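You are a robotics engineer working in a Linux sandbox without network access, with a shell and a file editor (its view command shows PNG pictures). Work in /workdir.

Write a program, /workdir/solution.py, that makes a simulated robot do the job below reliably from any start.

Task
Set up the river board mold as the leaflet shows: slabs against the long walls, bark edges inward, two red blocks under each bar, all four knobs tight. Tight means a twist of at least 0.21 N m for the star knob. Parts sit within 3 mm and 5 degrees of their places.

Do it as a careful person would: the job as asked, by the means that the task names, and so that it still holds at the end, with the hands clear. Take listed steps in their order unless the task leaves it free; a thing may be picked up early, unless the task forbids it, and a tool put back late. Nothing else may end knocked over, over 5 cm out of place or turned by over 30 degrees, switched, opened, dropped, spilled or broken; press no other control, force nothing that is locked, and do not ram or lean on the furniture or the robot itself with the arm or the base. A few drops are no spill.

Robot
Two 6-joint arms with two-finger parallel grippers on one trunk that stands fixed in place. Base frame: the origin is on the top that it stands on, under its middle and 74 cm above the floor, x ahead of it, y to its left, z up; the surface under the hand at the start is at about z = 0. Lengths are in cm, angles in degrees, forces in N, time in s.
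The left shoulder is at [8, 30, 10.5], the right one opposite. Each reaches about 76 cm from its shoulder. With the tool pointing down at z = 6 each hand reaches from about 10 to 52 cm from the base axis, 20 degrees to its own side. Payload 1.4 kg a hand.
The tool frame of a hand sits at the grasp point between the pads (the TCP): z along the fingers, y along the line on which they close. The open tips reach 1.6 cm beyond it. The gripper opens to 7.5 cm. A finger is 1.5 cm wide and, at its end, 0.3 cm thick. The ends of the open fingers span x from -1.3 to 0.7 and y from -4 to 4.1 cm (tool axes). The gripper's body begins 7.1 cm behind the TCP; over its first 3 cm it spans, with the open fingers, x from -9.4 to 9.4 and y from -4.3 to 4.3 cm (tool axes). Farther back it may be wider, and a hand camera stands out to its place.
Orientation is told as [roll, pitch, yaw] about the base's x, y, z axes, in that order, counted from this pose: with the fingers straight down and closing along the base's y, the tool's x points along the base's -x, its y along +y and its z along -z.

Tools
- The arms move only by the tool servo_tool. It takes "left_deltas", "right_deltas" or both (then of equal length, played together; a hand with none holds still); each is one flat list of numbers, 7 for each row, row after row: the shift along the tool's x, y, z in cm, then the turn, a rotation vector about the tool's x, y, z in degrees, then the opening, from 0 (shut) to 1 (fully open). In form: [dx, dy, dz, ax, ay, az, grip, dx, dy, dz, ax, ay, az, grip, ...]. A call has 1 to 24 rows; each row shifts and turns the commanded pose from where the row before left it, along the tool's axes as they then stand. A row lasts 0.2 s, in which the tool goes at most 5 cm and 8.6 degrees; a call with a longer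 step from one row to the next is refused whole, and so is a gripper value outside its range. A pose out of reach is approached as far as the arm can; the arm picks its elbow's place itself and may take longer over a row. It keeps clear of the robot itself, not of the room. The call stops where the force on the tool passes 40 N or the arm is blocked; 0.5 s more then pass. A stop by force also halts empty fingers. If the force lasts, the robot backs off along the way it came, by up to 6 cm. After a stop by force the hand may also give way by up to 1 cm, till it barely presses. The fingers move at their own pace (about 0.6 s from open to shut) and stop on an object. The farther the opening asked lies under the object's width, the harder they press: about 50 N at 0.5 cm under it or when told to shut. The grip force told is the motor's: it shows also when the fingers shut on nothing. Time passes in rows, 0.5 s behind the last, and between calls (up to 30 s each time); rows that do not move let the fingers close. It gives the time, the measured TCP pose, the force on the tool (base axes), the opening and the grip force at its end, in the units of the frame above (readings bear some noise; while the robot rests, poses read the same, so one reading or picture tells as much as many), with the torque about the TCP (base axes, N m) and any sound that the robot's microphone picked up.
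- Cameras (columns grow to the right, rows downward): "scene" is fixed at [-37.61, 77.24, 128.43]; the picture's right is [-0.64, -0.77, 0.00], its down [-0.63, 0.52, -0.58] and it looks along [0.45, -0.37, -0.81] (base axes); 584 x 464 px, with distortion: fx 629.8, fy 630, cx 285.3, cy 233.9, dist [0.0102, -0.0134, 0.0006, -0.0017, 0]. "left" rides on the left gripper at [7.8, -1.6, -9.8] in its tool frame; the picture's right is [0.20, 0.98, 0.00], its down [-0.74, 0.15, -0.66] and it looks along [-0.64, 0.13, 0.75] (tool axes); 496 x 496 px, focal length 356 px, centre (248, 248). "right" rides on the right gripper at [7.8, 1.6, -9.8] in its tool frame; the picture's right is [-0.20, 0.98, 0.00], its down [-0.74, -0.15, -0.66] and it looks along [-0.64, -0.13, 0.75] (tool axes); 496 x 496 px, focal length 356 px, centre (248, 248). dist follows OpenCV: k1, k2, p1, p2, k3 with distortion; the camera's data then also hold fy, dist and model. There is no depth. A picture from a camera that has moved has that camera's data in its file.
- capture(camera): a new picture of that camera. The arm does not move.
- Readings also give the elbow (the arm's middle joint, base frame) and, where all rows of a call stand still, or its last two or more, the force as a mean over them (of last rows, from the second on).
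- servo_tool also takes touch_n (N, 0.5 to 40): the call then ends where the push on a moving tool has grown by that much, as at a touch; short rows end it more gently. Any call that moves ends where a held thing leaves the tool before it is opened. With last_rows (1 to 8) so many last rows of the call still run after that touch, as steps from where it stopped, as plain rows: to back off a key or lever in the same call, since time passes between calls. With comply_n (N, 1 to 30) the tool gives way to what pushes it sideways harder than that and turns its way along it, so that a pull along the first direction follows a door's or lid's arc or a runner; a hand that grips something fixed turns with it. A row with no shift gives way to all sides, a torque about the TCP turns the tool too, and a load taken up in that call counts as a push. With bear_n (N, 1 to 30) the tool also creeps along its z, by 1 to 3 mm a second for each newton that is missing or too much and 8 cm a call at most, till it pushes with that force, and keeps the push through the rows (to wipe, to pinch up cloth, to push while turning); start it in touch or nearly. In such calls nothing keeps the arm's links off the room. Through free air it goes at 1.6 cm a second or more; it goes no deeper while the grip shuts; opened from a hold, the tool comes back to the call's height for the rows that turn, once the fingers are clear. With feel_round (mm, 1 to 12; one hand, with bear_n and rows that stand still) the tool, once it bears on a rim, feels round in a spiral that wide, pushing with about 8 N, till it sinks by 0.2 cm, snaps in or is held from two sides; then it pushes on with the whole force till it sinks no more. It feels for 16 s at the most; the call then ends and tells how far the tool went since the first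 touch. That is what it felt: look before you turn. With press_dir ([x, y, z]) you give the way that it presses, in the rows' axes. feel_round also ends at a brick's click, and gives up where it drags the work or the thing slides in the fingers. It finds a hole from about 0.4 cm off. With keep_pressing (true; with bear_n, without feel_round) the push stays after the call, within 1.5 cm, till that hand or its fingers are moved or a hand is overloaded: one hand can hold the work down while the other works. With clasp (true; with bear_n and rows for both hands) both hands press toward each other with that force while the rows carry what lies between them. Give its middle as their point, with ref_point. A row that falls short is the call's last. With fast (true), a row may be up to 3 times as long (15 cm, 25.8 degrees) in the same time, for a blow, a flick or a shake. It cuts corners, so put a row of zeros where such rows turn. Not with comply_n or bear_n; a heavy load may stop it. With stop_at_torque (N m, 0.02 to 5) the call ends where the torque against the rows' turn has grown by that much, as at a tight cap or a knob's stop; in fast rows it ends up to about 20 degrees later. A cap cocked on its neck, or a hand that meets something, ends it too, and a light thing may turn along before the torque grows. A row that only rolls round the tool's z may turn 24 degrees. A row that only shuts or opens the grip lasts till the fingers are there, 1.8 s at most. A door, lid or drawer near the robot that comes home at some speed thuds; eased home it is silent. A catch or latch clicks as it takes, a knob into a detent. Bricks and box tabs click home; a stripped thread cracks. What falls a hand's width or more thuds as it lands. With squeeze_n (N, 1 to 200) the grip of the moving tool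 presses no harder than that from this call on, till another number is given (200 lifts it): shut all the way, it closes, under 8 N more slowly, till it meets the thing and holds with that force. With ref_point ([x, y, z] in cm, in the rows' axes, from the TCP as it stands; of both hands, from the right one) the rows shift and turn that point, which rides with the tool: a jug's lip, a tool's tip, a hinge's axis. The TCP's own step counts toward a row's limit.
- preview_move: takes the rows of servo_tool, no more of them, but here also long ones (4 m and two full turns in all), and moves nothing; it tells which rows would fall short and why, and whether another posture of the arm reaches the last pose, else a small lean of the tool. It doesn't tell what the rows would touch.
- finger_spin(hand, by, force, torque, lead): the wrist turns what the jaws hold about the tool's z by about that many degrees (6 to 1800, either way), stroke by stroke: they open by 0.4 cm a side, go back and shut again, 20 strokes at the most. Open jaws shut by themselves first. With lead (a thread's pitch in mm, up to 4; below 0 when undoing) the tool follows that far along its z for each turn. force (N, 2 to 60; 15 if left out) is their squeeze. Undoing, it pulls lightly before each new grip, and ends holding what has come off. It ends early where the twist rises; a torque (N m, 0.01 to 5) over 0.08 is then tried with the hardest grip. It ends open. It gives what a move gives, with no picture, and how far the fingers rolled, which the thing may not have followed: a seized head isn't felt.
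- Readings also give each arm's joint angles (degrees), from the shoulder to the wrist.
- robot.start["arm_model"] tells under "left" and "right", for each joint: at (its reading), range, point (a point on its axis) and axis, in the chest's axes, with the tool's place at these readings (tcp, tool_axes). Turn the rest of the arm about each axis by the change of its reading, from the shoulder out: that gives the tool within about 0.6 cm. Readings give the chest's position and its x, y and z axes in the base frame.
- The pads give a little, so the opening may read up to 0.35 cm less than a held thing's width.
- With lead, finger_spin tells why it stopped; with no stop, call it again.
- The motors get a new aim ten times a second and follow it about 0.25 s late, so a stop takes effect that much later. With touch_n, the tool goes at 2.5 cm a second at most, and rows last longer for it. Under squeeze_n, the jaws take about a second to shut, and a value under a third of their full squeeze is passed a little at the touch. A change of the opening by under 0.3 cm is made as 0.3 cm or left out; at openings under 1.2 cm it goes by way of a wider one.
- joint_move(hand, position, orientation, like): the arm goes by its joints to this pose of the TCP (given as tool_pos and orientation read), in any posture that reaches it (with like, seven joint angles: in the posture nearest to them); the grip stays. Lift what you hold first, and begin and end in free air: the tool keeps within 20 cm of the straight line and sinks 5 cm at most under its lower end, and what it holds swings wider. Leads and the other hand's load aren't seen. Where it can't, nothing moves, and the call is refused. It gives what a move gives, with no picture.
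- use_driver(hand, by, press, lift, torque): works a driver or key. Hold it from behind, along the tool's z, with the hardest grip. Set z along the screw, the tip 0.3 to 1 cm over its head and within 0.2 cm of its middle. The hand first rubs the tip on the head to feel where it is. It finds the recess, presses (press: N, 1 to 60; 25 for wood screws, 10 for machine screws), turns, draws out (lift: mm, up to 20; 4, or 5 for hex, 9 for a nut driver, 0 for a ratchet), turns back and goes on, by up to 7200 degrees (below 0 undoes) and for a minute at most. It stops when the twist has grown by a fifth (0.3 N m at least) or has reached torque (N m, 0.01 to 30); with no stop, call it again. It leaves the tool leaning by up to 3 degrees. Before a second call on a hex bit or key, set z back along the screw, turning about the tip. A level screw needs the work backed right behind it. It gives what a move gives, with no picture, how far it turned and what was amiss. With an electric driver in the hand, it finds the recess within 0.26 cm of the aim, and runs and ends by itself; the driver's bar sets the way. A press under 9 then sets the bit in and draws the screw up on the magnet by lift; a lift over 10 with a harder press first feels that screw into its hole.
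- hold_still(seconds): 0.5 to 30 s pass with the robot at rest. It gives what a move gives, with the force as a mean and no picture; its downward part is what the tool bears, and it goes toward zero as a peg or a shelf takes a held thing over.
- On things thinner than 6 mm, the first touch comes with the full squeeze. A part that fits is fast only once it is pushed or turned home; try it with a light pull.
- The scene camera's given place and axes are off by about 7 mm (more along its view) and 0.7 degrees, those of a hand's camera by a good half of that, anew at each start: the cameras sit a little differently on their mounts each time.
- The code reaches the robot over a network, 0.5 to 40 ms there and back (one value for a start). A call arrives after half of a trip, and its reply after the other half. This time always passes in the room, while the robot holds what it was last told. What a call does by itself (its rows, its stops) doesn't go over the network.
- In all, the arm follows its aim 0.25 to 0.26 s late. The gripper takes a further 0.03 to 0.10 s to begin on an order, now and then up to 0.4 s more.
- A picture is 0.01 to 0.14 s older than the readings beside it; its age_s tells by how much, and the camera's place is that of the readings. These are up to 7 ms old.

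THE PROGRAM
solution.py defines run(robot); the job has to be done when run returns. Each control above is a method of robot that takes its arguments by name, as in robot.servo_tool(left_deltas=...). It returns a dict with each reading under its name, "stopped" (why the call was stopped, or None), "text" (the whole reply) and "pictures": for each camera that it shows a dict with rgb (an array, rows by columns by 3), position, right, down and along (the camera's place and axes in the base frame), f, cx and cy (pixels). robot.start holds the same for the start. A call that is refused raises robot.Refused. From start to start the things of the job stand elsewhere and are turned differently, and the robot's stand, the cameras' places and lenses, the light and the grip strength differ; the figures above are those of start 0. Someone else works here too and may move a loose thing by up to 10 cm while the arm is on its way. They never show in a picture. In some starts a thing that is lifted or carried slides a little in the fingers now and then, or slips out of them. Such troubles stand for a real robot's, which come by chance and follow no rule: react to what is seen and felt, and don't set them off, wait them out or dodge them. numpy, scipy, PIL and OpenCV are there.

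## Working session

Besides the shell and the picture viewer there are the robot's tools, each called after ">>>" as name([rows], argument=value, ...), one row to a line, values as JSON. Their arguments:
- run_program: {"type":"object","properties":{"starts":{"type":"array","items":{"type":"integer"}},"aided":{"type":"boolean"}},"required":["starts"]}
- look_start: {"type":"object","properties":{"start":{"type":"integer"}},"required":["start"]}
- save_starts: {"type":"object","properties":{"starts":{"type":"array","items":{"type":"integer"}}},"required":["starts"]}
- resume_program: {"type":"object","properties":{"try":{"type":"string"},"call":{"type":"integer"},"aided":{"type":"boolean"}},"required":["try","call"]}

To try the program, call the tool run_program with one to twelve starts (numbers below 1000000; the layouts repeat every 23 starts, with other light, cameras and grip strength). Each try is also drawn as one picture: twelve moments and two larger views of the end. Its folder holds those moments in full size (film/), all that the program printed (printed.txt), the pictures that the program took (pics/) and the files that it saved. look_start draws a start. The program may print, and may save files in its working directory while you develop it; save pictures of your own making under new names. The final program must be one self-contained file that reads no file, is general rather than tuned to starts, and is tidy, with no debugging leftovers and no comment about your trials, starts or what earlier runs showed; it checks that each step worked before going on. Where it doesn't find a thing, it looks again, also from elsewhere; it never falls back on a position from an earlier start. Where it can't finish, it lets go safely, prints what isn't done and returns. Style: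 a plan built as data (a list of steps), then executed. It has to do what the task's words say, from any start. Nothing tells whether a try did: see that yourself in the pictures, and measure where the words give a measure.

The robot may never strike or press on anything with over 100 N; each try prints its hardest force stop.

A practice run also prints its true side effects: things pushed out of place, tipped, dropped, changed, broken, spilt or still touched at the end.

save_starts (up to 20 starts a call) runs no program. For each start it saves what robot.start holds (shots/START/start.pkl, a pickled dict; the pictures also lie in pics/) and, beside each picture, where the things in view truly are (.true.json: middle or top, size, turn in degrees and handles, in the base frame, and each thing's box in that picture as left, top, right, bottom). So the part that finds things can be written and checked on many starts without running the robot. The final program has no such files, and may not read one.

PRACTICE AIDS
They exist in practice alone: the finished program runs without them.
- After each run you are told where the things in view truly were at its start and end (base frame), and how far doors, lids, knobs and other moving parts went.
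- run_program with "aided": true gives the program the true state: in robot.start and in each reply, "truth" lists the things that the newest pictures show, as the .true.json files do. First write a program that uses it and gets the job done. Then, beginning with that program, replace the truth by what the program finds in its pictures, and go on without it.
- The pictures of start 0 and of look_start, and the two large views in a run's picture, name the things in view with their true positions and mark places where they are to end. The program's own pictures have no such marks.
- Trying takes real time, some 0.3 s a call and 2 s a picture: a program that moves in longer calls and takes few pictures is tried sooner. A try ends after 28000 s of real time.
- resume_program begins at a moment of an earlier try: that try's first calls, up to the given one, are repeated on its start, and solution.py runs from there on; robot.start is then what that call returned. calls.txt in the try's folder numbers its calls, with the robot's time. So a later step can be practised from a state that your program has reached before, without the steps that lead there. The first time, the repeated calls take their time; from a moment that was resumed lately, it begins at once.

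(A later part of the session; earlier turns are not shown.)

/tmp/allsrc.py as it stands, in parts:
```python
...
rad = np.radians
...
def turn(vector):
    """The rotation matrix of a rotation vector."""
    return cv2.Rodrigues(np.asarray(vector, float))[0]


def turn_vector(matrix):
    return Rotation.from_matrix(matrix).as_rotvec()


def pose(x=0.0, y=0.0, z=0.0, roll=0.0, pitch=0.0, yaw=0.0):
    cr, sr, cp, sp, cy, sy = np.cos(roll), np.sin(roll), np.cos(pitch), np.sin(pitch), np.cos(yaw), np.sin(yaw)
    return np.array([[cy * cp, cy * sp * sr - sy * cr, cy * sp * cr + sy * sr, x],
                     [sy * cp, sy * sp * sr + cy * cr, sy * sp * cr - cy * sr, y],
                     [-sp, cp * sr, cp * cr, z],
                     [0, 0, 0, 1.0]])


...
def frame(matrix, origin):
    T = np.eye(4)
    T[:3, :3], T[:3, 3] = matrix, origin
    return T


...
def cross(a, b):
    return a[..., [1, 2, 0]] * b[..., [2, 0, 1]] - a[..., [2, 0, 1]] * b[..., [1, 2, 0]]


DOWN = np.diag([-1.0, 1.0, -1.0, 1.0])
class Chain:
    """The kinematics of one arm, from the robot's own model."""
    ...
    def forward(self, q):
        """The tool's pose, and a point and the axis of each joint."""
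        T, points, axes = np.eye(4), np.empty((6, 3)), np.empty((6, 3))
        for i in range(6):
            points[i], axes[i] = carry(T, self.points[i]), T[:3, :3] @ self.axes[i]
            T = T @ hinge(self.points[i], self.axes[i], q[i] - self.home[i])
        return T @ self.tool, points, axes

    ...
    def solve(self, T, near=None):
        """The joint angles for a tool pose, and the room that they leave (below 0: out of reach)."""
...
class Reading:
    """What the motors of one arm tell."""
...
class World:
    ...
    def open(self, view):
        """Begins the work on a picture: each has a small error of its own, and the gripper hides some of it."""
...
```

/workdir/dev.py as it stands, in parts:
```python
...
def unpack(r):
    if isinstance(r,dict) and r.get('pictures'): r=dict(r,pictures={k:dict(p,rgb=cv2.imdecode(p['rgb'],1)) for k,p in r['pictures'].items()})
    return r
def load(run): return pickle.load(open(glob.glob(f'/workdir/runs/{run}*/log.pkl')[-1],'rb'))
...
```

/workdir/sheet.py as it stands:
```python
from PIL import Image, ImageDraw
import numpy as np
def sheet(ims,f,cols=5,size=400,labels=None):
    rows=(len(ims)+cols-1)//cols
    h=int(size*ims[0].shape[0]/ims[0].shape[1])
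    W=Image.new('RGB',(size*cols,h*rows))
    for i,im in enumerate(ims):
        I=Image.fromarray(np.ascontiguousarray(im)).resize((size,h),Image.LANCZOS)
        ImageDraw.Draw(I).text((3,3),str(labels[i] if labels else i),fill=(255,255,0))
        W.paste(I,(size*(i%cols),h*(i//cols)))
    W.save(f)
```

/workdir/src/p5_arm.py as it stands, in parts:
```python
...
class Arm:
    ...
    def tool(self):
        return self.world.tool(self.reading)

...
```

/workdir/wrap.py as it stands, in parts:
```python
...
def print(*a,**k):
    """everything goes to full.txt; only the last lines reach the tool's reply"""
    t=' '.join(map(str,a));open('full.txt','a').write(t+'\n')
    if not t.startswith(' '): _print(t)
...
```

>>> run_program(starts=[0,1,2,3])

```text
start 0: the program ran to its end; ended at 468 s after 247 calls; force stops 0; side effects: walnut slab is still touched; picture: runs/015_start0/film.png
truly, at the start (base frame, cm): mold base middle [34.3, 31.3, 3.8], turned -9.0 degrees; long white wall middle [40.1, 49.8, 1.5], turned -1.0 degrees; yellow end wall middle [12.4, 55.2, 1.5], turned -136.0 degrees; clamp bar middle [40.6, 63.4, 0.5], turned -98.0 degrees; long white wall middle [38.4, 56.7, 1.5], turned 0.0 degrees; yellow end wall middle [41.0, 72.5, 1.5], turned -83.0 degrees; clamp bar middle [37.0, -4.3, 0.5], turned 91.0 degrees; dark walnut slab middle [42.8, 12.7, 0.9], turned -178.0 degrees; pale maple slab middle [34.6, 2.2, 0.9], turned -179.0 degrees; red block middle [11.8, 1.2, 0.6], turned -50.0 degrees; red block middle [19.7, -2.1, 0.6], turned 27.0 degrees; red block middle [37.9, -14.1, 0.6], turned -108.0 degrees; red block middle [49.2, -5.6, 0.6], turned -107.0 degrees; star knob middle [24.9, 76.4, 1.0], turned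 14.0 degrees; star knob middle [25.9, 71.1, 1.0], turned 168.0 degrees; star knob middle [24.4, -15.7, 1.0], turned -61.0 degrees
truly, at the end (base frame, cm): mold base middle [34.3, 31.2, 3.8], turned -9.0 degrees; long white wall middle [35.5, 38.2, 3.7], turned -9.0 degrees; yellow end wall middle [23.0, 32.9, 3.7], turned 171.0 degrees; clamp bar middle [40.6, 63.4, 0.5], turned -98.0 degrees; long white wall middle [33.3, 24.2, 3.7], turned 171.0 degrees; yellow end wall middle [45.9, 29.5, 3.7], turned -9.0 degrees; clamp bar middle [37.0, -4.3, 0.5], turned 91.0 degrees; dark walnut slab middle [27.1, 11.4, 2.6], turned -149.0 degrees; pale maple slab middle [33.7, 27.7, 3.1], turned 171.0 degrees; red block middle [11.8, 1.2, 0.6], turned -50.0 degrees; red block middle [19.7, -2.1, 0.6], turned 27.0 degrees; red block middle [49.2, -5.6, 0.6], turned -107.0 degrees; star knob middle [24.9, 76.4, 1.0], turned 14.0 degrees; star knob middle [25.9, 71.1, 1.0], turned 168.0 degrees; star knob middle [24.4, -15.7, 1.0], turned -61.0 degrees; star knob middle [46.8, -12.9, 1.0], turned 7.0 degrees
survey 17 [-0.45  0.26  0.22  0.26 -1.5   7.91]
calls 248 pics 64 real 683 robot 644

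start 1: the program ran to its end; ended at 371 s after 184 calls; force stops 0; side effects: walnut slab is still touched; picture: runs/015_start1/film.png
truly, at the start (base frame, cm): mold base middle [31.7, 29.6, 3.8], turned -86.0 degrees; long white wall middle [31.4, 50.7, 1.5], turned -1.0 degrees; yellow end wall middle [32.6, 72.9, 1.5], turned -81.0 degrees; clamp bar middle [35.3, 61.8, 0.5], turned -86.0 degrees; long white wall middle [37.7, 56.3, 1.5], turned 5.0 degrees; yellow end wall middle [39.5, 66.8, 1.5], turned -82.0 degrees; clamp bar middle [37.7, -3.7, 0.5], turned -88.0 degrees; dark walnut slab middle [31.9, 9.4, 0.9], turned -180.0 degrees; pale maple slab middle [35.0, 2.6, 0.9], turned 180.0 degrees; red block middle [20.9, -6.3, 0.6], turned 102.0 degrees; red block middle [28.5, -14.6, 0.6], turned -113.0 degrees; red block middle [49.5, 3.7, 0.6], turned 85.0 degrees; red block middle [43.2, -15.1, 0.6], turned -48.0 degrees; star knob middle [23.0, 72.8, 1.0], turned -83.0 degrees; star knob middle [40.4, 80.3, 1.0], turned 66.0 degrees; star knob middle [11.8, -17.8, 1.0], turned -79.0 degrees
truly, at the end (base frame, cm): mold base middle [31.7, 29.6, 3.8], turned -86.0 degrees; long white wall middle [38.8, 30.1, 3.7], turned -86.0 degrees; yellow end wall middle [32.7, 18.1, 3.7], turned -86.0 degrees; clamp bar middle [35.3, 61.8, 0.5], turned -86.0 degrees; long white wall middle [24.8, 29.1, 3.7], turned 94.0 degrees; yellow end wall middle [31.0, 41.1, 3.7], turned -86.0 degrees; clamp bar middle [37.7, -3.7, 0.5], turned -88.0 degrees; dark walnut slab middle [33.9, 29.8, 6.0], turned -86.0 degrees; pale maple slab middle [35.0, 2.6, 0.9], turned 180.0 degrees; red block middle [20.9, -6.3, 0.6], turned 102.0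 degrees; red block middle [28.5, -14.6, 0.6], turned -113.0 degrees; red block middle [49.5, 3.7, 0.6], turned 85.0 degrees; red block middle [43.2, -15.1, 0.6], turned -48.0 degrees; star knob middle [23.0, 72.8, 1.0], turned -83.0 degrees; star knob middle [40.4, 80.3, 1.0], turned 66.0 degrees; star knob middle [11.8, -17.8, 1.0], turned -79.0 degrees
survey 17 [-0.56 -0.22 -0.03  0.04 -1.42 -0.46]
try: _run(L)
         ~~~~^^^
  File "solution.py", line 1348, in run
    carry_out(shop, step)
    ~~~~~~~~~^^^^^^^^^^^^
  File "solution.py", line 1338, in carry_out
    step.skill(shop, part, step.seats[index])
    ~~~~~~~~~~^^^^^^^^^^^^^^^^^^^^^^^^^^^^^^^
  File "solution.py", line 1273, in lay_slab
    self.insert(goal)
    ~~~~~~~~~~~^^^^^^
  File "solution.py", line 1229, in insert
    raise Trouble(f"the {arm.held.kind} does not go in")
<run_path>.Trouble: the walnut slab does not go in

calls 185 pics 56 real 570 robot 532

start 2: the program ran to its end; ended at 291 s after 142 calls; force stops 0; side effects: mold end0 is still touched; picture: runs/015_start2/film.png
truly, at the start (base frame, cm): mold base middle [28.5, 32.9, 3.8], turned 1.0 degrees; long white wall middle [32.1, 49.8, 1.5], turned 10.0 degrees; yellow end wall middle [21.3, 74.2, 1.5], turned 74.0 degrees; clamp bar middle [28.6, 63.6, 0.5], turned -96.0 degrees; long white wall middle [38.9, 57.5, 1.5], turned -3.0 degrees; yellow end wall middle [40.6, 68.5, 1.5], turned -88.0 degrees; clamp bar middle [40.1, -4.6, 0.5], turned -99.0 degrees; dark walnut slab middle [35.4, 16.1, 0.9], turned -176.0 degrees; pale maple slab middle [23.4, 3.2, 0.9], turned 2.0 degrees; red block middle [21.5, -5.3, 0.6], turned -102.0 degrees; red block middle [14.1, -8.4, 0.6], turned 38.0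 degrees; red block middle [40.5, -13.0, 0.6], turned -112.0 degrees; red block middle [44.9, -11.3, 0.6], turned 176.0 degrees; star knob middle [24.5, 81.7, 1.0], turned 168.0 degrees; star knob middle [31.3, 77.2, 1.0], turned 39.0 degrees; star knob middle [19.8, -15.7, 1.0], turned 147.0 degrees
truly, at the end (base frame, cm): mold base middle [28.5, 32.9, 3.8], turned 1.0 degrees; long white wall middle [28.4, 39.9, 3.7], turned 2.0 degrees; yellow end wall middle [40.1, 33.1, 7.7], turned 2.0 degrees; clamp bar middle [28.6, 63.6, 0.5], turned -96.0 degrees; long white wall middle [28.7, 25.9, 3.7], turned -179.0 degrees; yellow end wall middle [40.6, 68.5, 1.5], turned -88.0 degrees; clamp bar middle [40.1, -4.6, 0.5], turned -99.0 degrees; dark walnut slab middle [35.4, 16.1, 0.9], turned -176.0 degrees; pale maple slab middle [23.4, 3.2, 0.9], turned 2.0 degrees; red block middle [21.5, -5.3, 0.6], turned -102.0 degrees; red block middle [14.1, -8.4, 0.6], turned 38.0 degrees; red block middle [40.5, -13.0, 0.6], turned -112.0 degrees; red block middle [44.9, -11.3, 0.6], turned 176.0 degrees; star knob middle [24.5, 81.7, 1.0], turned 168.0 degrees; star knob middle [31.3, 77.2, 1.0], turned 39.0 degrees; star knob middle [19.8, -15.7, 1.0], turned 147.0 degrees
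survey 17 [-0.43  0.2   0.56  1.6  -0.06 -1.36]
run
    try: _run(L)
         ~~~~^^^
  File "solution.py", line 1348, in run
    carry_out(shop, step)
    ~~~~~~~~~^^^^^^^^^^^^
  File "solution.py", line 1338, in carry_out
    step.skill(shop, part, step.seats[index])
    ~~~~~~~~~~^^^^^^^^^^^^^^^^^^^^^^^^^^^^^^^
  File "solution.py", line 1265, in fit
    self.insert(goal)
    ~~~~~~~~~~~^^^^^^
  File "solution.py", line 1229, in insert
    raise Trouble(f"the {arm.held.kind} does not go in")
<run_path>.Trouble: the end wall does not go in

calls 143 pics 43 real 477 robot 441

start 3: the program ran to its end; ended at 497 s after 237 calls; force stops 0; side effects: none; picture: runs/015_start3/film.png
truly, at the start (base frame, cm): mold base middle [29.0, 34.6, 3.8], turned -175.0 degrees; long white wall middle [33.6, 50.4, 1.5], turned 2.0 degrees; yellow end wall middle [16.6, 65.8, 1.5], turned 84.0 degrees; long white wall middle [30.3, 56.4, 1.5], turned 1.0 degrees; yellow end wall middle [36.9, 69.3, 1.5], turned -99.0 degrees; clamp bar middle [38.4, -2.7, 0.5], turned -88.0 degrees; dark walnut slab middle [42.7, 11.3, 0.9], turned -1.0 degrees; pale maple slab middle [38.5, 3.1, 0.9], turned -177.0 degrees; red block middle [18.5, -6.9, 0.6], turned 156.0 degrees; red block middle [15.0, 0.2, 0.6], turned 121.0 degrees; red block middle [38.2, -13.4, 0.6], turned -56.0 degrees; red block middle [44.7, -15.0, 0.6], turned -164.0 degrees; star knob middle [8.2, 74.3, 1.0], turned 150.0 degrees; star knob middle [21.2, 74.4, 1.0], turned 62.0 degrees; star knob middle [6.4, -8.8, 1.0], turned 159.0 degrees; star knob middle [29.8, -15.0, 1.0], turned -156.0 degrees
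truly, at the end (base frame, cm): mold base middle [29.0, 34.6, 3.8], turned -175.0 degrees; long white wall middle [28.4, 41.7, 3.7], turned 5.0 degrees; yellow end wall middle [40.5, 35.8, 3.7], turned -175.0 degrees; clamp bar middle [39.3, 63.1, 0.5], turned -96.0 degrees; long white wall middle [29.7, 27.7, 3.7], turned -174.0 degrees; yellow end wall middle [17.6, 33.5, 3.7], turned 6.0 degrees; clamp bar middle [38.4, -2.7, 0.5], turned -88.0 degrees; dark walnut slab middle [28.5, 38.3, 3.1], turned 5.0 degrees; pale maple slab middle [38.5, 3.1, 0.9], turned -177.0 degrees; red block middle [18.5, -6.9, 0.6], turned 156.0 degrees; red block middle [15.0, 0.2, 0.6], turned 121.0 degrees; red block middle [38.2, -13.4, 0.6], turned -56.0 degrees; red block middle [44.7, -15.0, 0.6], turned -164.0 degrees; star knob middle [8.2, 74.3, 1.0], turned 150.0 degrees; star knob middle [21.2, 74.4, 1.0], turned 62.0 degrees; star knob middle [6.4, -8.8, 1.0], turned 159.0 degrees
survey 17 [-0.76  0.03  0.2   1.69 -1.4  -0.86]
ile "solution.py", line 1337, in carry_out
    index = free[shop.fetch(part, [step.seats[i] for i in free])]
                 ~~~~~~~~~~^^^^^^^^^^^^^^^^^^^^^^^^^^^^^^^^^^^^^
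  File "solution.py", line 1155, in fetch
    take, seat, stopover = self.planner.route(part, seats)
                           ~~~~~~~~~~~~~~~~~~^^^^^^^^^^^^^
  File "solution.py", line 954, in route
    raise Trouble(f"no way to carry the {part.kind} was found")
<run_path>.Trouble: no way to carry the maple slab was found

calls 238 pics 68 real 814 robot 775
```

```bash
cd /workdir && python3 -c "
import json
d=json.load(open('shots/0/pics/000_scene.true.json'))
print({k:v for k,v in d.items() if k!='things'})
for t in d['things'][:4]: print(t)
"; grep -v 'follow\|settle' runs/015_start0/full.txt | cut -c1-150
```

```text
{'time_s': 0.0}
{'name': 'mold base', 'centre': [34.3, 31.3, 3.8], 'size': [30.0, 20.0, 7.6], 'yaw': -9.0, 'tilt': 0, 'foot_top_z': [0.0, 7.6], 'box': [173, 188, 292, 318]}
{'name': 'long white wall', 'centre': [40.1, 49.8, 1.5], 'size': [27.0, 2.6, 3.0], 'yaw': -1.0, 'tilt': 0, 'foot_top_z': [0.0, 3.0], 'box': [124, 231, 197, 321]}
{'name': 'yellow end wall', 'centre': [12.4, 55.2, 1.5], 'size': [1.2, 12.6, 3.0], 'yaw': -136.0, 'tilt': 0, 'foot_top_z': [0.0, 3.0], 'box': [201, 345, 218, 406]}
{'name': 'clamp bar', 'centre': [40.6, 63.4, 0.5], 'size': [2.2, 17.0, 1.0], 'yaw': -98.0, 'tilt': 0, 'foot_top_z': [0.0, 1.0], 'box': [90, 277, 128, 340]}
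survey 17 [-0.45  0.26  0.22  0.26 -1.5   7.91]
 == checkpoint 37  t=66
 pick long wall left [40.2  49.33 -0.03] moved 0.13 0.3
   held [-0.12  0.04 -2.21 -0.31 -0.09  0.1 ] 2.57
   held [-0.11  0.03 -2.18 -0.3  -0.13  0.03] 2.57
   held [-0.06  0.03 -2.17 -0.35 -0.03  0.07] 2.57
  align [ 0.2  -0.26 -1.05] [0.2  0.33 1.32]
  sink 4.30 sway 0.00 [ 0.53 -0.38 45.33] [ 0.53  0.45 45.45] [ 1.7  0.7 -0.8]
  sink 2.65 sway 0.00 [ 0.84  0.64 29.7 ] [ 0.84  0.71 30.1 ] [-0.2 -0.4 -1.4]
  sink -0.45 sway 0.00 [ 0.67  0.38 -0.54] [0.68 0.46 1.08] [1.9 0.1 0.4]
 INSPECT long wall [-0.35  0.07  0.73] [0.35 0.15 0.86]
 == checkpoint 57  t=116
 pick long wall left [38.36 56.39  0.01] moved 0.02 0.0
   held [ 0.14  0.03 -2.28 -0.32 -0.23 -0.  ] 2.57
   held [ 0.1   0.01 -2.6  -0.16 -0.18  0.19] 2.57
 set down [22.53 58.66  0.12  0.    0.   -0.51]
 pick long wall left [22.44 58.72 -0.51] moved 0.11 0.2
   held [  -0.12   -0.06   -2.48   -0.43    0.27 -180.39] 2.57
   held [  -0.14    0.02   -2.43    0.37    0.27 -180.36] 2.57
   held [  -0.14    0.     -2.49    0.52    0.24 -180.26] 2.57
  align [ 0.74  0.31 -1.32] [0.74 0.49 1.85]
   held [  -0.14   -0.     -2.5     0.52    0.34 -180.26] 2.57
  align [-0.88  0.74 -0.04] [0.88 0.74 0.23]
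   held [  -0.12    0.01   -2.48    0.9     0.2  -180.26] 2.57
  align [-0.35  0.18  0.66] [0.35 0.48 0.74]
  sink 4.30 sway 0.00 [-1.17 -0.17 44.42] [ 1.17  0.36 44.86] [ 0.8 -0.7 -2.3]
  sink 2.65 sway 0.00 [-0.6  -0.23 29.51] [ 0.6   0.3  30.46] [-0.3 -1.3 -2. ]
  sink -0.45 sway 0.00 [-0.42  0.68  1.17] [0.42 0.86 1.97] [ 0.2 -0.8  0.4]
 INSPECT long wall [0.68 0.37 0.46] [0.68 0.53 0.52]
 == checkpoint 98  t=191
 pick end wall left [12.44 54.76  2.35] moved 0.04 0.1
   held [-0.06 -0.06 -2.36 -0.05 -0.12 -0.02] 1.11
   held [-0.01 -0.01 -2.43 -0.   -0.12 -0.04] 1.11
   held [ 0.02  0.03 -2.51 -0.38  0.46  0.05] 1.11
  align [-0.6  -0.12 -0.9 ] [0.6  0.35 1.49]
  sink 2.10 sway 0.00 [-1.13 -2.32 26.27] [ 1.14  2.66 26.81] [-1.5 -0.1  4.2]
  sink -0.45 sway 0.00 [-1.44 -2.   22.9 ] [ 1.45  2.6  23.6 ] [-3.   3.  25.7]
  sink -0.45 sway 0.30 [-1.03 -3.55 23.16] [ 1.03  4.05 23.61] [-2.4  0.7 25.9]
  sink -0.45 sway 0.50 [-1.72 -4.21 21.98] [ 1.73  4.28 22.87] [-2.   1.1 26.5]
   held [ 0.   -0.01 -2.56 -0.51  0.65  0.21] 1.11
   held [-0.   -0.01 -2.58 -0.76  0.59  0.24] 1.11
  align [-0.93  1.64 -3.42] [0.93 1.72 3.61]
   held [ 0.01  0.02 -2.59 -0.78  0.7   0.22] 1.11
  align [-0.19 -0.79  0.49] [0.19 0.86 0.55]
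   held [ 0.03  0.03 -2.6  -0.8   0.8   0.28] 1.11
  align [ 0.43  0.21 -0.36] [0.43 0.35 0.52]
  sink 2.10 sway 0.00 [-0.61 -2.13 25.16] [ 0.62  2.35 25.44] [1.2 1.3 2.3]
  sink -0.45 sway 0.00 [-2.13 -2.34 21.39] [ 2.14  2.52 22.15] [-2.6  3.2 24.2]
  sink -0.45 sway 0.30 [-2.02 -3.11 21.17] [ 2.02  3.28 21.67] [-2.6  1.9 25. ]
  sink -0.45 sway 0.50 [-2.12 -4.15 20.76] [ 2.13  4.31 21.04] [-2.7  2.  23.5]
   held [ 0.02  0.01 -2.56 -0.88  1.42  0.21] 1.11
   held [ 0.02  0.03 -2.55 -0.88  1.59  0.18] 1.11
  align [ 0.12 -0.18 -1.91] [0.13 0.37 2.43]
  sink 2.10 sway 0.00 [ 1.35  0.17 21.59] [ 1.35  0.19 21.89] [-1.  -0.8 -0.5]
  sink -0.45 sway 0.00 [ 1.01  0.1  -3.99] [1.01 0.41 4.3 ] [-0.3  0.8  0.4]
 INSPECT end wall [-0.14 -0.11 -1.01] [0.14 0.15 1.03]
 == checkpoint 139  t=277
 pick end wall left [41.28 72.29  0.12] moved 0.25 0.1
 pick end wall left [41.32 72.28  0.12] moved 0.05 0.0
   held [-1.05  0.06 -2.73 -0.63 30.4  -0.21] 1.11
   held [-0.98  0.04 -2.71 -0.4  30.53  0.01] 1.11
 set down [30.64 52.21  0.09  0.01 -0.01  0.12]
 pick end wall left [30.49 52.17  0.12] moved 0.15 0.1
   held [-0.14  0.02 -2.41  0.2   1.42  0.04] 1.11
   held [-0.11  0.01 -2.49  0.06  0.86  0.11] 1.11
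   held [-0.09  0.   -2.54 -0.12  0.81  0.2 ] 1.11
  align [-0.49 -0.42 -0.93] [0.5  0.61 1.06]
  sink 2.10 sway 0.00 [-1.62 -3.91 27.67] [ 1.62  3.98 27.93] [1.3 1.6 2.4]
  sink 2.10 sway 0.30 [-2.35 -2.71 27.2 ] [ 2.35  2.76 27.77] [-0.2 -0.2  1.4]
  sink 2.10 sway 0.50 [-2.28 -4.13 27.14] [ 2.29  4.27 27.87] [0.2 0.7 1.2]
  sink 2.10 sway 0.70 [ 0.02 -0.38 22.6 ] [ 0.02  0.39 22.75] [-1.3 -0.5 -0.8]
  sink -0.45 sway 0.00 [ 0.63 -0.92 -0.85] [0.63 1.   1.15] [ 3.1 -0.3  0.8]
 INSPECT end wall [ 0.54 -1.03  0.26] [0.54 1.2  0.67]
 == checkpoint 178  t=354
 pick maple slab left [34.91  1.65 -3.13] moved 0.07 0.1
   held [   0.81    0.25   -2.23    0.38    1.59 -180.14] 3.63
   held [   0.83    0.22   -2.27    0.32    1.5  -180.12] 3.63
   held [   0.82    0.27   -2.2     0.55    1.6  -180.14] 3.63
  align [-0.02 -1.46 -0.91] [0.02 1.47 1.01]
   held [   0.82    0.25   -2.23    0.51    1.59 -180.09] 3.63
  align [-1.2   0.33  0.8 ] [1.2  0.35 1.02]
   held [   0.83    0.24   -2.2     0.44    1.55 -180.08] 3.63
  align [ 0.44  0.05 -0.15] [0.44 0.23 0.26]
  sink 2.10 sway 0.00 [-1.39 -0.15 23.6 ] [ 1.39  0.21 24.19] [ 1.9 -0.8  0.5]
  sink -0.45 sway 0.00 [-2.01  0.34  0.55] [2.02 0.4  1.5 ] [-0.7  0.8  0.2]
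  push [-0.24  0.15  0.24] [0.6 1.6 0.7]
 INSPECT maple slab [ 0.1   1.55 -0.48] [0.1  2.06 0.61]
  push [-0.04  0.22 -0.06] [2.8 1.6 0.5]
 INSPECT maple slab [ 0.09  2.57 -0.48] [0.09 2.61 0.59]
  push [-0.29  0.3   0.32] [0.3 3.  0.2]
 INSPECT maple slab [0.73 0.3  0.28] [0.73 0.37 0.53]
 == checkpoint 224  t=428
 pick walnut slab left [43.07 12.18 -3.1 ] moved 0.14 0.0
   held [   1.42    0.39   -1.83   -0.7    -0.2  -182.47] 3.54
   held [   1.41    0.38   -1.71   -1.13   -1.32 -183.59] 3.52
 set down [27.48 10.6   0.32 -0.   -0.   -2.58]
 pick walnut slab left [27.42 10.61 -2.6 ] moved 0.06 1.3
   held [-1.55 -0.46 -1.74  0.19  0.12  0.73] 3.4
     ~~~~^^^
  File "solution.py", line 1348, in run
    carry_out(shop, step)
    ~~~~~~~~~^^^^^^^^^^^^
  File "solution.py", line 1338, in carry_out
    step.skill(shop, part, step.seats[index])
    ~~~~~~~~~~^^^^^^^^^^^^^^^^^^^^^^^^^^^^^^^
  File "solution.py", line 1272, in lay_slab
    goal = self.bring(part, seat)
  File "solution.py", line 1236, in bring
    raise Trouble(f"the {part.kind} cannot be seated as it is held")
<run_path>.Trouble: the walnut slab cannot be seated as it is held

calls 248 pics 64 real 683 robot 644
```

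View /workdir/runs/015_start0/film.png

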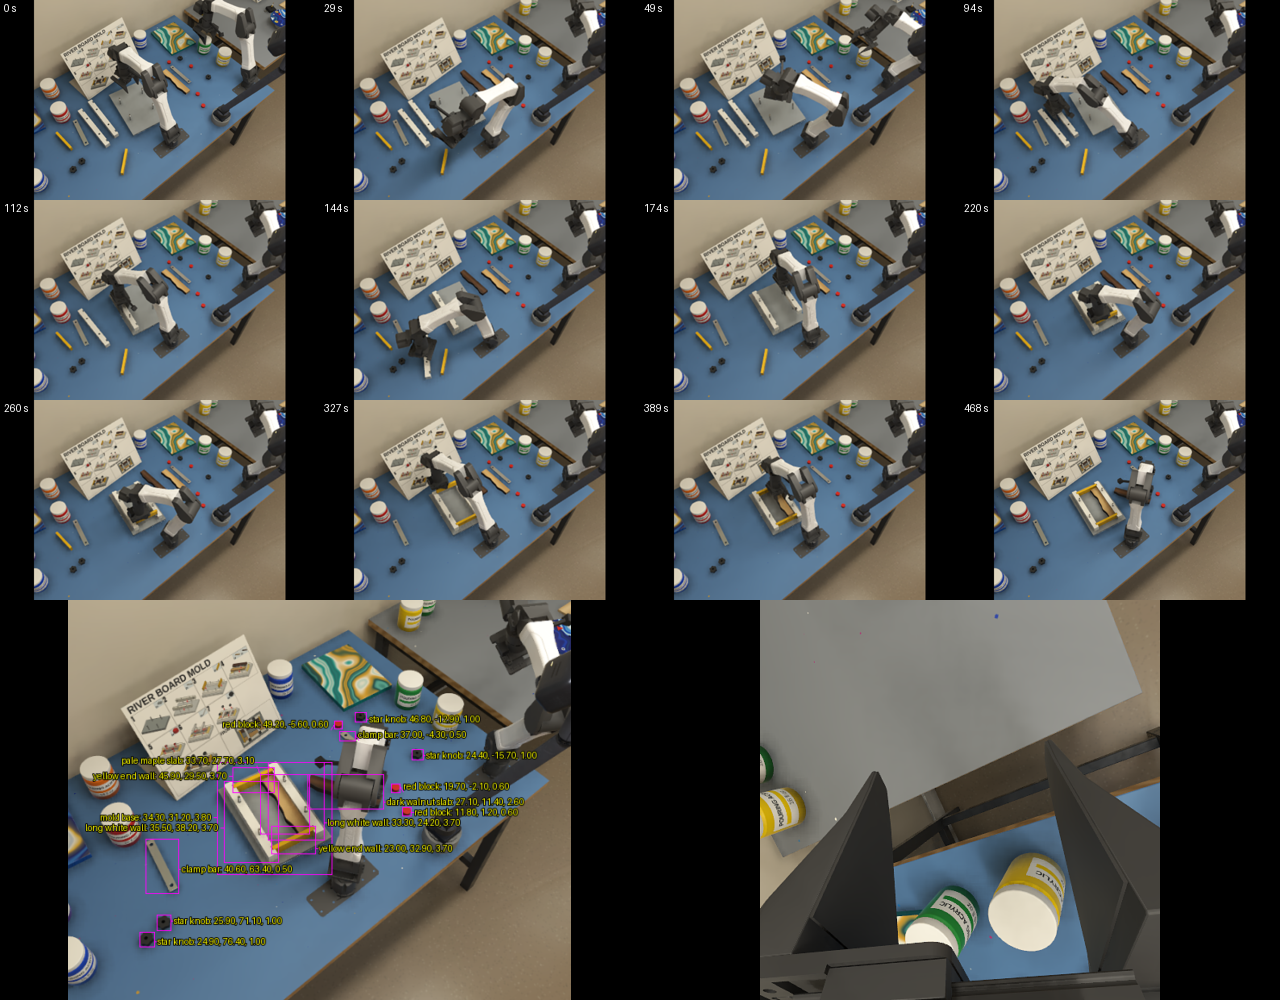

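```bash
cd /workdir && for s in 1 2 3; do echo "#### $s"; grep -v 'follow\|settle' runs/015_start$s/full.txt | cut -c1-130 | grep -v '^  File\|^    [~a-z]' | awk '!/held/ || prev ~ /pick/ {print} {prev=$0}'; done
```

```text
#### 1
survey 17 [-0.56 -0.22 -0.03  0.04 -1.42 -0.46]
 == checkpoint 37  t=65
 pick long wall left [31.74 50.73 -0.02] moved 0.21 0.1
   held [ 0.01 -0.   -2.24 -0.01 -0.12 -0.03] 2.57
  align [0.04 0.93 0.41] [0.04 1.13 0.69]
  align [-1.03  0.15 -0.83] [1.03 0.28 0.87]
  align [-0.1   0.46 -0.44] [0.1  0.63 0.67]
  sink 4.30 sway 0.00 [-0.59  2.18 53.62] [ 0.59  2.45 53.87] [-0.1 -0.2  3.5]
  sink 4.30 sway 0.30 [-0.27 -0.16 45.6 ] [ 0.27  0.22 45.73] [-1.8  0.2 -3.2]
  sink 2.65 sway 0.00 [-0.78  0.73 29.91] [ 0.78  0.8  30.04] [ 1.2  0.3 -0.9]
  sink -0.45 sway 0.00 [-0.69  0.62  0.34] [0.69 0.68 0.47] [-0.3  0.3 -1. ]
 INSPECT long wall [-0.65  0.51  0.8 ] [0.65 0.71 0.98]
 == checkpoint 63  t=129
 pick long wall left [38.03 56.3   0.09] moved 0.13 0.2
   held [ 0.07  0.01 -2.29 -0.23 -0.47 -0.09] 2.57
  align [ 1.19 -0.46 -1.17] [1.19 0.6  1.7 ]
  align [-0.22  0.5   0.53] [0.22 0.51 0.55]
  sink 4.30 sway 0.00 [-0.96 -0.37 43.93] [ 0.96  0.5  44.16] [ 0.1  0.7 -2. ]
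  sink 2.65 sway 0.00 [-0.81 -0.93 35.45] [ 0.81  1.31 35.57] [0.3 2.1 8.4]
  sink 2.65 sway 0.30 [-0.57 -0.41 35.06] [ 0.57  0.51 35.2 ] [-0.5  2.1  5.9]
  sink 2.65 sway 0.50 [ 0.11  0.78 24.21] [ 0.12  0.9  24.67] [ 1.3  0.1 -1.5]
  sink -0.45 sway 0.00 [ 0.96 -0.55 -0.39] [0.97 0.92 1.36] [-1.1  0.7  4.3]
 INSPECT long wall [ 0.68 -0.21 -0.15] [0.68 0.3  0.17]
 == checkpoint 88  t=181
 pick end wall left [39.97 66.95  0.14] moved 0.19 0.0
   held [-0.48  0.02 -2.74 -0.16 12.63 -0.06] 1.1
  align [-0.7  -0.48  0.08] [0.7  0.7  1.03]
  align [0.03 0.23 0.58] [0.03 0.24 1.41]
  sink 2.10 sway 0.00 [ 1.    1.7  23.88] [ 1.01  1.78 24.6 ] [ 0.   0.  -0.2]
  sink -0.45 sway 0.00 [ 1.14  1.45 -1.13] [1.14 1.74 1.75] [-0.4 -1.   1.8]
 INSPECT end wall [ 0.74  0.6  -0.05] [0.74 0.61 0.28]
 == checkpoint 110  t=220
 pick end wall left [33.08 72.97  0.16] moved 0.15 0.2
   held [-0.49 -0.01 -2.86 -0.13  8.65 -0.13] 1.1
  align [ 1.17 -1.13  0.46] [1.17 1.13 0.81]
  align [-1.07  0.35 -0.69] [1.07 0.6  0.82]
  align [ 0.6   0.69 -0.85] [0.6  1.08 0.86]
  sink 2.10 sway 0.00 [ 1.97  0.04 24.66] [ 1.98  0.15 25.33] [-0.1  0.   0.5]
  sink -0.45 sway 0.00 [ 1.75 -0.4  -1.1 ] [1.75 0.44 1.67] [0.2 0.8 0.5]
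 INSPECT end wall [ 1.26 -0.19  0.14] [1.26 0.26 0.22]
 == checkpoint 133  t=260
 pick walnut slab left [32.4   9.24 -3.14] moved 0.06 0.1
   held [   1.45    0.37   -1.8    -0.64    0.25 -182.25] 3.47
  align [ 0.41 -0.6  -0.85] [0.41 0.88 1.07]
  align [-0.53 -1.37  0.57] [0.53 1.71 0.57]
  align [-0.51 -0.59  0.64] [0.51 0.91 0.74]
  sink 2.10 sway 0.00 [ 0.64  0.51 22.21] [ 0.64  0.71 22.31] [0.3 1.1 0. ]
  sink -0.45 sway 0.00 [2.31 1.47 2.54] [2.31 1.92 2.88] [ 2.  -0.5  5.6]
  sink -0.45 sway 0.30 [2.5  0.07 2.57] [2.51 0.29 3.26] [-2.   0.3  3.8]
  sink -0.45 sway 0.50 [2.25 0.7  2.47] [2.25 0.88 3.45] [2.4 0.5 5.8]
  align [-0.09  1.04 -0.18] [0.09 1.06 0.37]
  align [ 0.9  -0.76  0.02] [0.9  1.13 0.17]
  align [-1.7  -0.12  0.35] [1.7  0.31 0.45]
  sink 2.10 sway 0.00 [ 1.27  1.83 22.82] [ 1.27  2.12 22.92] [-0.6  0.5 -0.7]
  sink -0.45 sway 0.00 [2.1  2.97 2.59] [2.1  3.07 3.27] [ 0.4 -0.4  5.6]
  sink -0.45 sway 0.30 [2.27 2.17 2.61] [2.27 2.33 3.31] [-0.6 -1.5  3.9]
  sink -0.45 sway 0.50 [2.46 2.18 2.6 ] [2.46 2.34 3.29] [0.7 0.5 5.2]
  align [ 1.46 -1.75 -0.86] [1.46 1.99 0.95]
  align [ 0.39 -0.78 -0.59] [0.39 0.87 0.72]
  align [-0.12  0.6   0.72] [0.12 0.88 0.74]
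  sink 2.10 sway 0.00 [ 0.6   1.28 24.41] [ 0.6   1.41 24.46] [ 1.3 -0.5  0.3]
  sink -0.45 sway 0.00 [1.54 1.51 2.75] [1.54 1.52 3.17] [ 0.3 -0.2  2.8]
  sink -0.45 sway 0.30 [1.09 0.8  2.57] [1.09 0.82 3.01] [-0.2  0.   3.1]
  sink -0.45 sway 0.50 [1.01 0.88 2.56] [1.01 1.01 3.  ] [0.7 0.6 2.6]
try: _run(L)
         ~~~~^^^
<run_path>.Trouble: the walnut slab does not go in

calls 185 pics 56 real 570 robot 532

#### 2
survey 17 [-0.43  0.2   0.56  1.6  -0.06 -1.36]
 == checkpoint 37  t=64
 pick long wall left [31.26 50.52  0.19] moved 0.15 0.0
   held [ 0.05  0.03 -2.25 -0.16 -0.08  0.02] 2.55
  align [-0.3  -0.31 -0.03] [0.3  0.33 0.14]
  sink 4.30 sway 0.00 [ 0.32  0.09 45.47] [ 0.32  0.35 45.84] [ 0.3  0.4 -0.1]
  sink 2.65 sway 0.00 [ 0.53  1.23 35.02] [ 0.53  1.35 35.98] [0.  0.2 4.4]
  sink 2.65 sway 0.30 [-0.29 -0.98 26.63] [ 0.29  1.12 26.76] [-0.5  0.3 -1.1]
  sink -0.45 sway 0.00 [0.   0.08 0.35] [0.   0.31 0.47] [1.4 0.1 1.3]
 INSPECT long wall [-0.67 -0.44  0.84] [0.67 0.62 0.98]
 == checkpoint 58  t=117
 pick long wall left [38.02 58.23 -0.03] moved 0.06 0.0
   held [-0.03  0.02 -2.15 -0.12  0.01  0.13] 2.55
 set down [17.7  56.66  0.1   0.    0.   -0.03]
 pick long wall left [17.56 56.64 -0.03] moved 0.14 0.1
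   held [  -0.24    0.02   -2.25    0.53   -0.32 -180.29] 2.55
  align [-0.08  1.33 -1.29] [0.08 1.35 1.4 ]
  align [ 0.04  0.11 -0.76] [0.04 0.47 1.12]
  sink 4.30 sway 0.00 [-0.77  0.37 46.27] [ 0.77  0.49 47.  ] [ 0.8  0.2 -2.4]
  sink 2.65 sway 0.00 [-1.33 -0.36 29.29] [ 1.33  0.36 30.28] [ 1.4 -0.4 -1.2]
  sink -0.45 sway 0.00 [-0.05  0.78  1.44] [0.05 0.9  1.96] [-0.3 -0.5  1.3]
 INSPECT long wall [0.68 0.49 0.11] [0.68 0.62 0.27]
 == checkpoint 95  t=185
 pick end wall left [20.02 74.73  2.86] moved 0.18 0.0
   held [-0.11  0.09 -2.69 -0.5   0.64 -0.01] 1.11
  align [-0.38  1.3  -0.42] [0.38 1.37 0.43]
  align [-0.71 -0.12 -0.01] [0.71 0.3  0.1 ]
  align [ 0.47 -0.84  1.11] [0.47 1.07 1.31]
  sink 2.10 sway 0.00 [-1.42 -2.09 25.72] [ 1.42  2.09 25.78] [1.6 0.6 2.1]
  sink -0.45 sway 0.00 [-3.26 -4.19 22.56] [ 3.27  4.53 23.7 ] [-0.5  1.  13.7]
  sink -0.45 sway 0.30 [-3.33 -6.35 22.63] [ 3.34  6.55 23.75] [-0.9  0.3 14.6]
  sink -0.45 sway 0.50 [-3.35 -7.13 22.58] [ 3.36  7.34 23.7 ] [-1.3  1.3 13.9]
  align [-2.07 -1.04 -1.54] [2.07 1.31 1.65]
  align [ 0.54 -0.46 -1.11] [0.54 0.52 1.2 ]
  sink 2.10 sway 0.00 [-1.27 -1.46 25.71] [ 1.27  1.49 25.88] [-0.5 -0.1  1.2]
  sink -0.45 sway 0.00 [-3.32 -3.1  22.55] [ 3.33  3.13 23.81] [-3.6  0.7 12.1]
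  sink -0.45 sway 0.30 [-3.16 -4.58 22.52] [ 3.17  5.15 23.75] [-2.3  0.4 12.6]
  sink -0.45 sway 0.50 [-3.27 -6.77 22.55] [ 3.29  7.33 23.89] [-1.9  1.  12.6]
  align [ 0.14  0.43 -3.11] [0.14 0.74 3.27]
  align [ 1.    0.15 -1.14] [1.   0.27 1.17]
  align [-0.51 -0.41  0.63] [0.52 0.57 0.78]
  sink 2.10 sway 0.00 [-0.11 -1.18 26.24] [ 0.11  1.24 26.29] [ 0.6 -0.6  1. ]
  sink -0.45 sway 0.00 [-2.21 -2.86 22.74] [ 2.22  3.03 23.89] [-0.5  0.3 13.1]
  sink -0.45 sway 0.30 [-2.74 -4.55 22.78] [ 2.75  4.93 23.91] [-0.8  0.1 13.4]
  sink -0.45 sway 0.50 [-2.65 -7.19 22.65] [ 2.66  7.66 23.86] [-0.4  0.3 13.4]
run
         ~~~~^^^
<run_path>.Trouble: the end wall does not go in

calls 143 pics 43 real 477 robot 441

#### 3
survey 17 [-0.76  0.03  0.2   1.69 -1.4  -0.86]
 == checkpoint 37  t=65
 pick long wall left [32.77 50.6   0.04] moved 0.02 0.0
   held [ 0.09 -0.02 -2.21 -0.15  0.69  0.37] 2.56
  align [ 1.44  0.35 -0.5 ] [1.45 0.4  0.92]
  align [ 0.16  0.66 -0.3 ] [0.16 0.83 0.34]
  align [-0.25 -0.31 -0.02] [0.25 0.38 0.12]
  sink 4.30 sway 0.00 [ 0.21 -0.14 45.24] [ 0.21  0.2  45.74] [-0.4  0.  -1.2]
  sink 2.65 sway 0.00 [ 0.07 -0.03 37.83] [ 0.07  0.34 38.43] [4.  0.7 7.1]
  sink 2.65 sway 0.30 [-1.24 -0.09 37.79] [ 1.24  0.15 38.52] [ 2.2 -0.3  5.1]
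  sink 2.65 sway 0.50 [ 0.12 -0.3  29.85] [ 0.12  0.36 30.23] [-0.4  0.2 -1.4]
  sink -0.45 sway 0.00 [-0.47 -0.48  1.37] [0.47 0.54 1.52] [1.2 0.1 0.9]
 INSPECT long wall [-1.01  0.29  0.74] [1.01 0.71 0.87]
 == checkpoint 62  t=127
 pick long wall left [29.37 56.58  0.03] moved 0.04 0.0
   held [-0.03  0.05 -2.4  -0.39  0.16 -0.03] 2.56
 set down [ 9.04 58.93  0.01  0.   -0.    0.03]
 pick long wall left [ 8.9  58.96  0.03] moved 0.15 0.1
   held [  -0.13   -0.05   -2.36   -0.49   -0.52 -179.98] 2.56
  align [ 0.31  0.94 -0.2 ] [0.31 1.36 0.32]
  align [ 0.61  0.34 -0.32] [0.61 0.37 0.45]
  sink 4.30 sway 0.00 [-0.66 -0.28 44.14] [ 0.66  0.5  44.5 ] [-1.   0.3 -1.6]
  sink 2.65 sway 0.00 [-1.19 -0.17 36.81] [ 1.2   0.32 37.43] [3.8 0.2 7. ]
  sink 2.65 sway 0.30 [ 0.29  0.02 25.69] [ 0.29  0.49 25.93] [-0.7  0.3 -2.7]
  sink -0.45 sway 0.00 [-0.04  0.33  1.26] [0.04 0.54 1.51] [ 1.5 -0.2  1.3]
 INSPECT long wall [ 0.87 -0.05  0.27] [0.87 0.07 0.27]
 == checkpoint 101  t=197
 pick end wall left [15.56 65.82  3.05] moved 0.07 0.1
   held [-0.08 -0.02 -2.47  0.1   0.9  -0.22] 1.11
  align [ 2.05  0.33 -0.57] [2.06 0.77 1.23]
  align [-0.34 -0.8  -0.41] [0.34 0.82 0.8 ]
  align [ 0.66  0.01 -1.01] [0.66 0.05 1.46]
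  sink 2.10 sway 0.00 [-0.24  2.   28.97] [ 0.25  2.21 29.07] [ 2.2 -0.7  4.4]
  sink 2.10 sway 0.30 [-0.09  3.25 28.51] [ 0.09  3.34 28.71] [-0.4  0.4  2.3]
  sink 2.10 sway 0.50 [ 0.97  3.94 28.4 ] [ 0.97  4.02 28.69] [-0.9  0.   2.1]
  sink 2.10 sway 0.70 [-0.88  5.02 28.84] [ 0.88  5.19 28.88] [-1.4  1.1  3.1]
  align [1.62 0.01 0.16] [1.63 0.39 0.32]
  align [0.47 0.52 0.67] [0.47 0.92 0.86]
  align [-0.29 -0.05 -0.33] [0.29 0.37 0.37]
  sink 2.10 sway 0.00 [-1.34  2.8  29.24] [ 1.34  3.08 29.42] [ 0.5 -0.1  4.1]
  sink 2.10 sway 0.30 [-0.11  3.71 29.07] [ 0.11  3.76 29.46] [1.2 0.5 3.4]
  sink 2.10 sway 0.50 [ 0.03  4.31 29.06] [ 0.03  4.58 29.22] [1.1 1.1 3. ]
  sink 2.10 sway 0.70 [-1.21  5.42 29.14] [ 1.21  5.67 29.19] [-0.3  0.5  3.4]
  align [-0.31 -0.5  -0.75] [0.31 0.66 0.85]
  align [0.28 0.84 0.68] [0.29 1.07 0.8 ]
  align [-0.37 -0.56  0.21] [0.37 0.74 0.29]
  align [1.04 0.04 0.3 ] [1.04 0.34 0.4 ]
  sink 2.10 sway 0.00 [ 1.12  2.53 29.19] [ 1.12  2.65 29.72] [2.6 0.  5. ]
  sink 2.10 sway 0.30 [ 1.38  3.73 28.69] [ 1.38  3.77 29.2 ] [-1.7  0.2  2.5]
  sink 2.10 sway 0.50 [ 0.57  4.56 29.  ] [ 0.57  4.74 29.29] [-2.  -0.6  2. ]
  sink 2.10 sway 0.70 [-0.06  6.4  29.37] [ 0.06  6.57 29.44] [ 0.3 -0.1  3.6]
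  align [-0.54 -1.29 -0.86] [0.54 1.37 0.9 ]
  align [ 0.12 -0.98  0.39] [0.12 1.16 0.53]
  align [ 0.24  0.85 -0.86] [0.24 1.   1.01]
  sink 2.10 sway 0.00 [ 1.    3.16 29.12] [ 1.    3.36 29.17] [0.6 0.2 2.7]
  sink 2.10 sway 0.30 [ 2.1   4.14 28.63] [ 2.1   4.26 28.99] [-3.2  0.3  1.2]
  sink 2.10 sway 0.50 [ 0.7   4.47 28.86] [ 0.7   4.48 29.12] [-1.1  0.4  1.9]
  sink 2.10 sway 0.70 [ 0.81  3.83 28.77] [ 0.81  3.95 28.92] [-0.5  0.9  2.3]
  align [ 0.4   0.36 -0.03] [0.4  0.46 0.09]
  align [-0.29  0.56  1.18] [0.29 0.68 1.31]
  sink 2.10 sway 0.00 [ 0.07  1.85 29.11] [ 0.07  2.03 29.44] [ 0.5 -0.9  3.5]
  sink 2.10 sway 0.30 [ 1.36  2.69 28.76] [ 1.36  2.75 29.18] [-3.5  0.7  2.4]
  sink 2.10 sway 0.50 [ 0.7   3.71 29.12] [ 0.7   3.86 29.43] [-1.5 -0.8  2.3]
  sink 2.10 sway 0.70 [ 0.04  4.66 29.29] [ 0.04  4.79 29.32] [-0.1  0.3  3. ]
  align [-0.05 -0.02 -1.32] [0.05 0.14 1.44]
  sink 2.10 sway 0.00 [ 0.06 -0.08 22.72] [ 0.06  0.1  22.72] [ 0.9 -0.9  0. ]
  sink -0.45 sway 0.00 [-0.89 -0.49  0.55] [0.89 0.52 0.56] [-1.3  0.5  0.3]
 INSPECT end wall [-0.28 -0.37 -0.31] [0.28 0.56 0.35]
 == checkpoint 178  t=389
 pick end wall left [36.12 69.53  2.99] moved 0.19 0.3
   held [  -0.18    0.04   -2.49    0.2   -12.86 -179.84] 1.11
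  align [-0.08  0.04 -1.62] [0.08 0.12 1.76]
  sink 2.10 sway 0.00 [-0.75 -0.53 22.81] [ 0.75  0.67 22.93] [ 0.  -1.2  0.4]
  sink -0.45 sway 0.00 [-0.74 -0.75 -3.26] [0.75 1.21 3.5 ] [1.7 0.  1.9]
 INSPECT end wall [-0.05  0.08 -0.84] [0.05 0.23 0.99]
 == checkpoint 197  t=423
 pick walnut slab left [42.27 11.56 -0.01] moved 0.09 0.4
   held [-1.3  -0.39 -1.86 -0.14  0.09  0.56] 3.37
  align [-0.78  0.56 -0.26] [0.78 0.87 0.52]
  align [0.54 0.29 0.37] [0.54 0.51 0.4 ]
  sink 2.10 sway 0.00 [ 3.39 -0.4  26.31] [ 3.41  0.56 27.97] [-0.7 -0.6  3.2]
  sink -0.45 sway 0.00 [ 6.31 -0.27 15.76] [ 6.37  0.46 18.77] [ 0.2  0.3 15.4]
  sink -0.45 sway 0.30 [ 6.26 -0.52 15.23] [ 6.36  0.58 18.95] [-1.6 -0.6 14.9]
  sink -0.45 sway 0.50 [ 6.16 -1.77 15.41] [ 6.24  2.44 18.63] [-2.4 -0.6 13.3]
  align [ 1.5  0.5 -3.4] [1.53 0.59 5.39]
  align [-0.9  -0.65  0.08] [0.9  0.72 0.13]
  align [ 1.03  0.29 -0.3 ] [1.03 0.53 0.35]
  sink 2.10 sway 0.00 [ 0.67  0.38 23.56] [ 0.68  0.51 24.13] [ 0.8 -0.4 -0.5]
  sink -0.45 sway 0.00 [0.4  0.33 0.24] [0.4  0.33 0.7 ] [0.4 0.9 1.6]
  push [-0.21  0.09  0.2 ] [-1.6 -1.6  0.6]
 INSPECT walnut slab [-0.84  0.44 -0.64] [0.84 0.66 0.81]
 == checkpoint 237  t=496
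ile "solution.py", line 1337, in carry_out
                 ~~~~~~~~~~^^^^^^^^^^^^^^^^^^^^^^^^^^^^^^^^^^^^^
                           ~~~~~~~~~~~~~~~~~~^^^^^^^^^^^^^
<run_path>.Trouble: no way to carry the maple slab was found

calls 238 pics 68 real 814 robot 775
```

```bash
cd /workdir && cat > t20.py <<'E'
from dev import *
for run in ('015_start2','015_start3'):
    L=load(run);st=unpack(L[0][2]);K=Chain(st,'left');r=Reading(st,'left',K);cmd=r.tool;X=[];Y=[]
    for n,k,rep in L[1:]:
        if n!='servo_tool' or 'left_deltas' not in k: continue
        for row in np.reshape(k['left_deltas'],(-1,7)): cmd=cmd@frame(turn(rad(row[3:6])),row[:3])
        r=Reading(rep,'left',K);T,p,a=K.forward(r.q)
        J=np.hstack([cross(a,T[:3,3]-p),a]).T
        d=np.r_[(cmd-r.tool)[:3,3],turn_vector(cmd[:3,:3]@r.tool[:3,:3].T)]
        X.append(np.linalg.solve(J,d));Y.append(-J.T@np.r_[r.force,100*np.array(rep['left_ft_torque'])])
    X=np.array(X);Y=np.array(Y)
    for j in range(6):
        c=np.polyfit(X[:,j],Y[:,j],1);print(j,c,np.corrcoef(X[:,j],Y[:,j])[0,1],np.degrees(X[:,j].std()))
for r_ in (12,20,30,40):
    T=pose(6+r_,30,7.5)@DOWN;q=K.solve(T)[0];T,p,a=K.forward(q);J=np.hstack([cross(a,T[:3,3]-p),a]).T
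    print(r_,J[2],J@(J[2]/np.array([8000,8000,8000,1000,1000,1000]))*4)
E
python3 t20.py
```

```text
0 [1632.49   -1.56] 0.36450584130681235 0.2394397678159818
1 [7313.54   11.7 ] 0.8517439380120659 0.9230277131200186
2 [6709.54   36.26] 0.8700405785577855 0.8602563039914014
3 [303.55  -5.21] 0.10069908707785198 0.8455749309557021
4 [884.44   0.87] 0.5776126935343177 0.4966304105389364
5 [389.15  -1.04] 0.21214306541429429 0.26459373397432445
0 [498.3   1. ] 0.09652278448815987 0.21653460587343606
1 [3762.56  -13.97] 0.6259641742539794 0.6945270783349698
2 [3527.75   37.95] 0.625062370445015 0.8154419366273957
3 [-328.03    1.73] -0.0882446550389574 0.6286516649071623
4 [242.07   2.07] 0.09076726058216797 0.24196612189199176
5 [28.53 -0.81] 0.01957667982326798 0.2513507894561209
12 [  0.   -10.01 -20.63   4.4    0.     0.  ] [-0.13  0.    0.34  0.    0.    0.  ]
20 [ -0.   -18.01 -20.27   4.4    0.     0.  ] [-0.1   0.    0.44  0.   -0.    0.  ]
30 [  0.   -28.01 -20.46   4.4    0.     0.  ] [-0.09  0.    0.68  0.   -0.01  0.  ]
40 [  0.   -38.01 -20.81   4.4    0.     0.  ] [-0.13  0.    1.02  0.   -0.01  0.  ]
```

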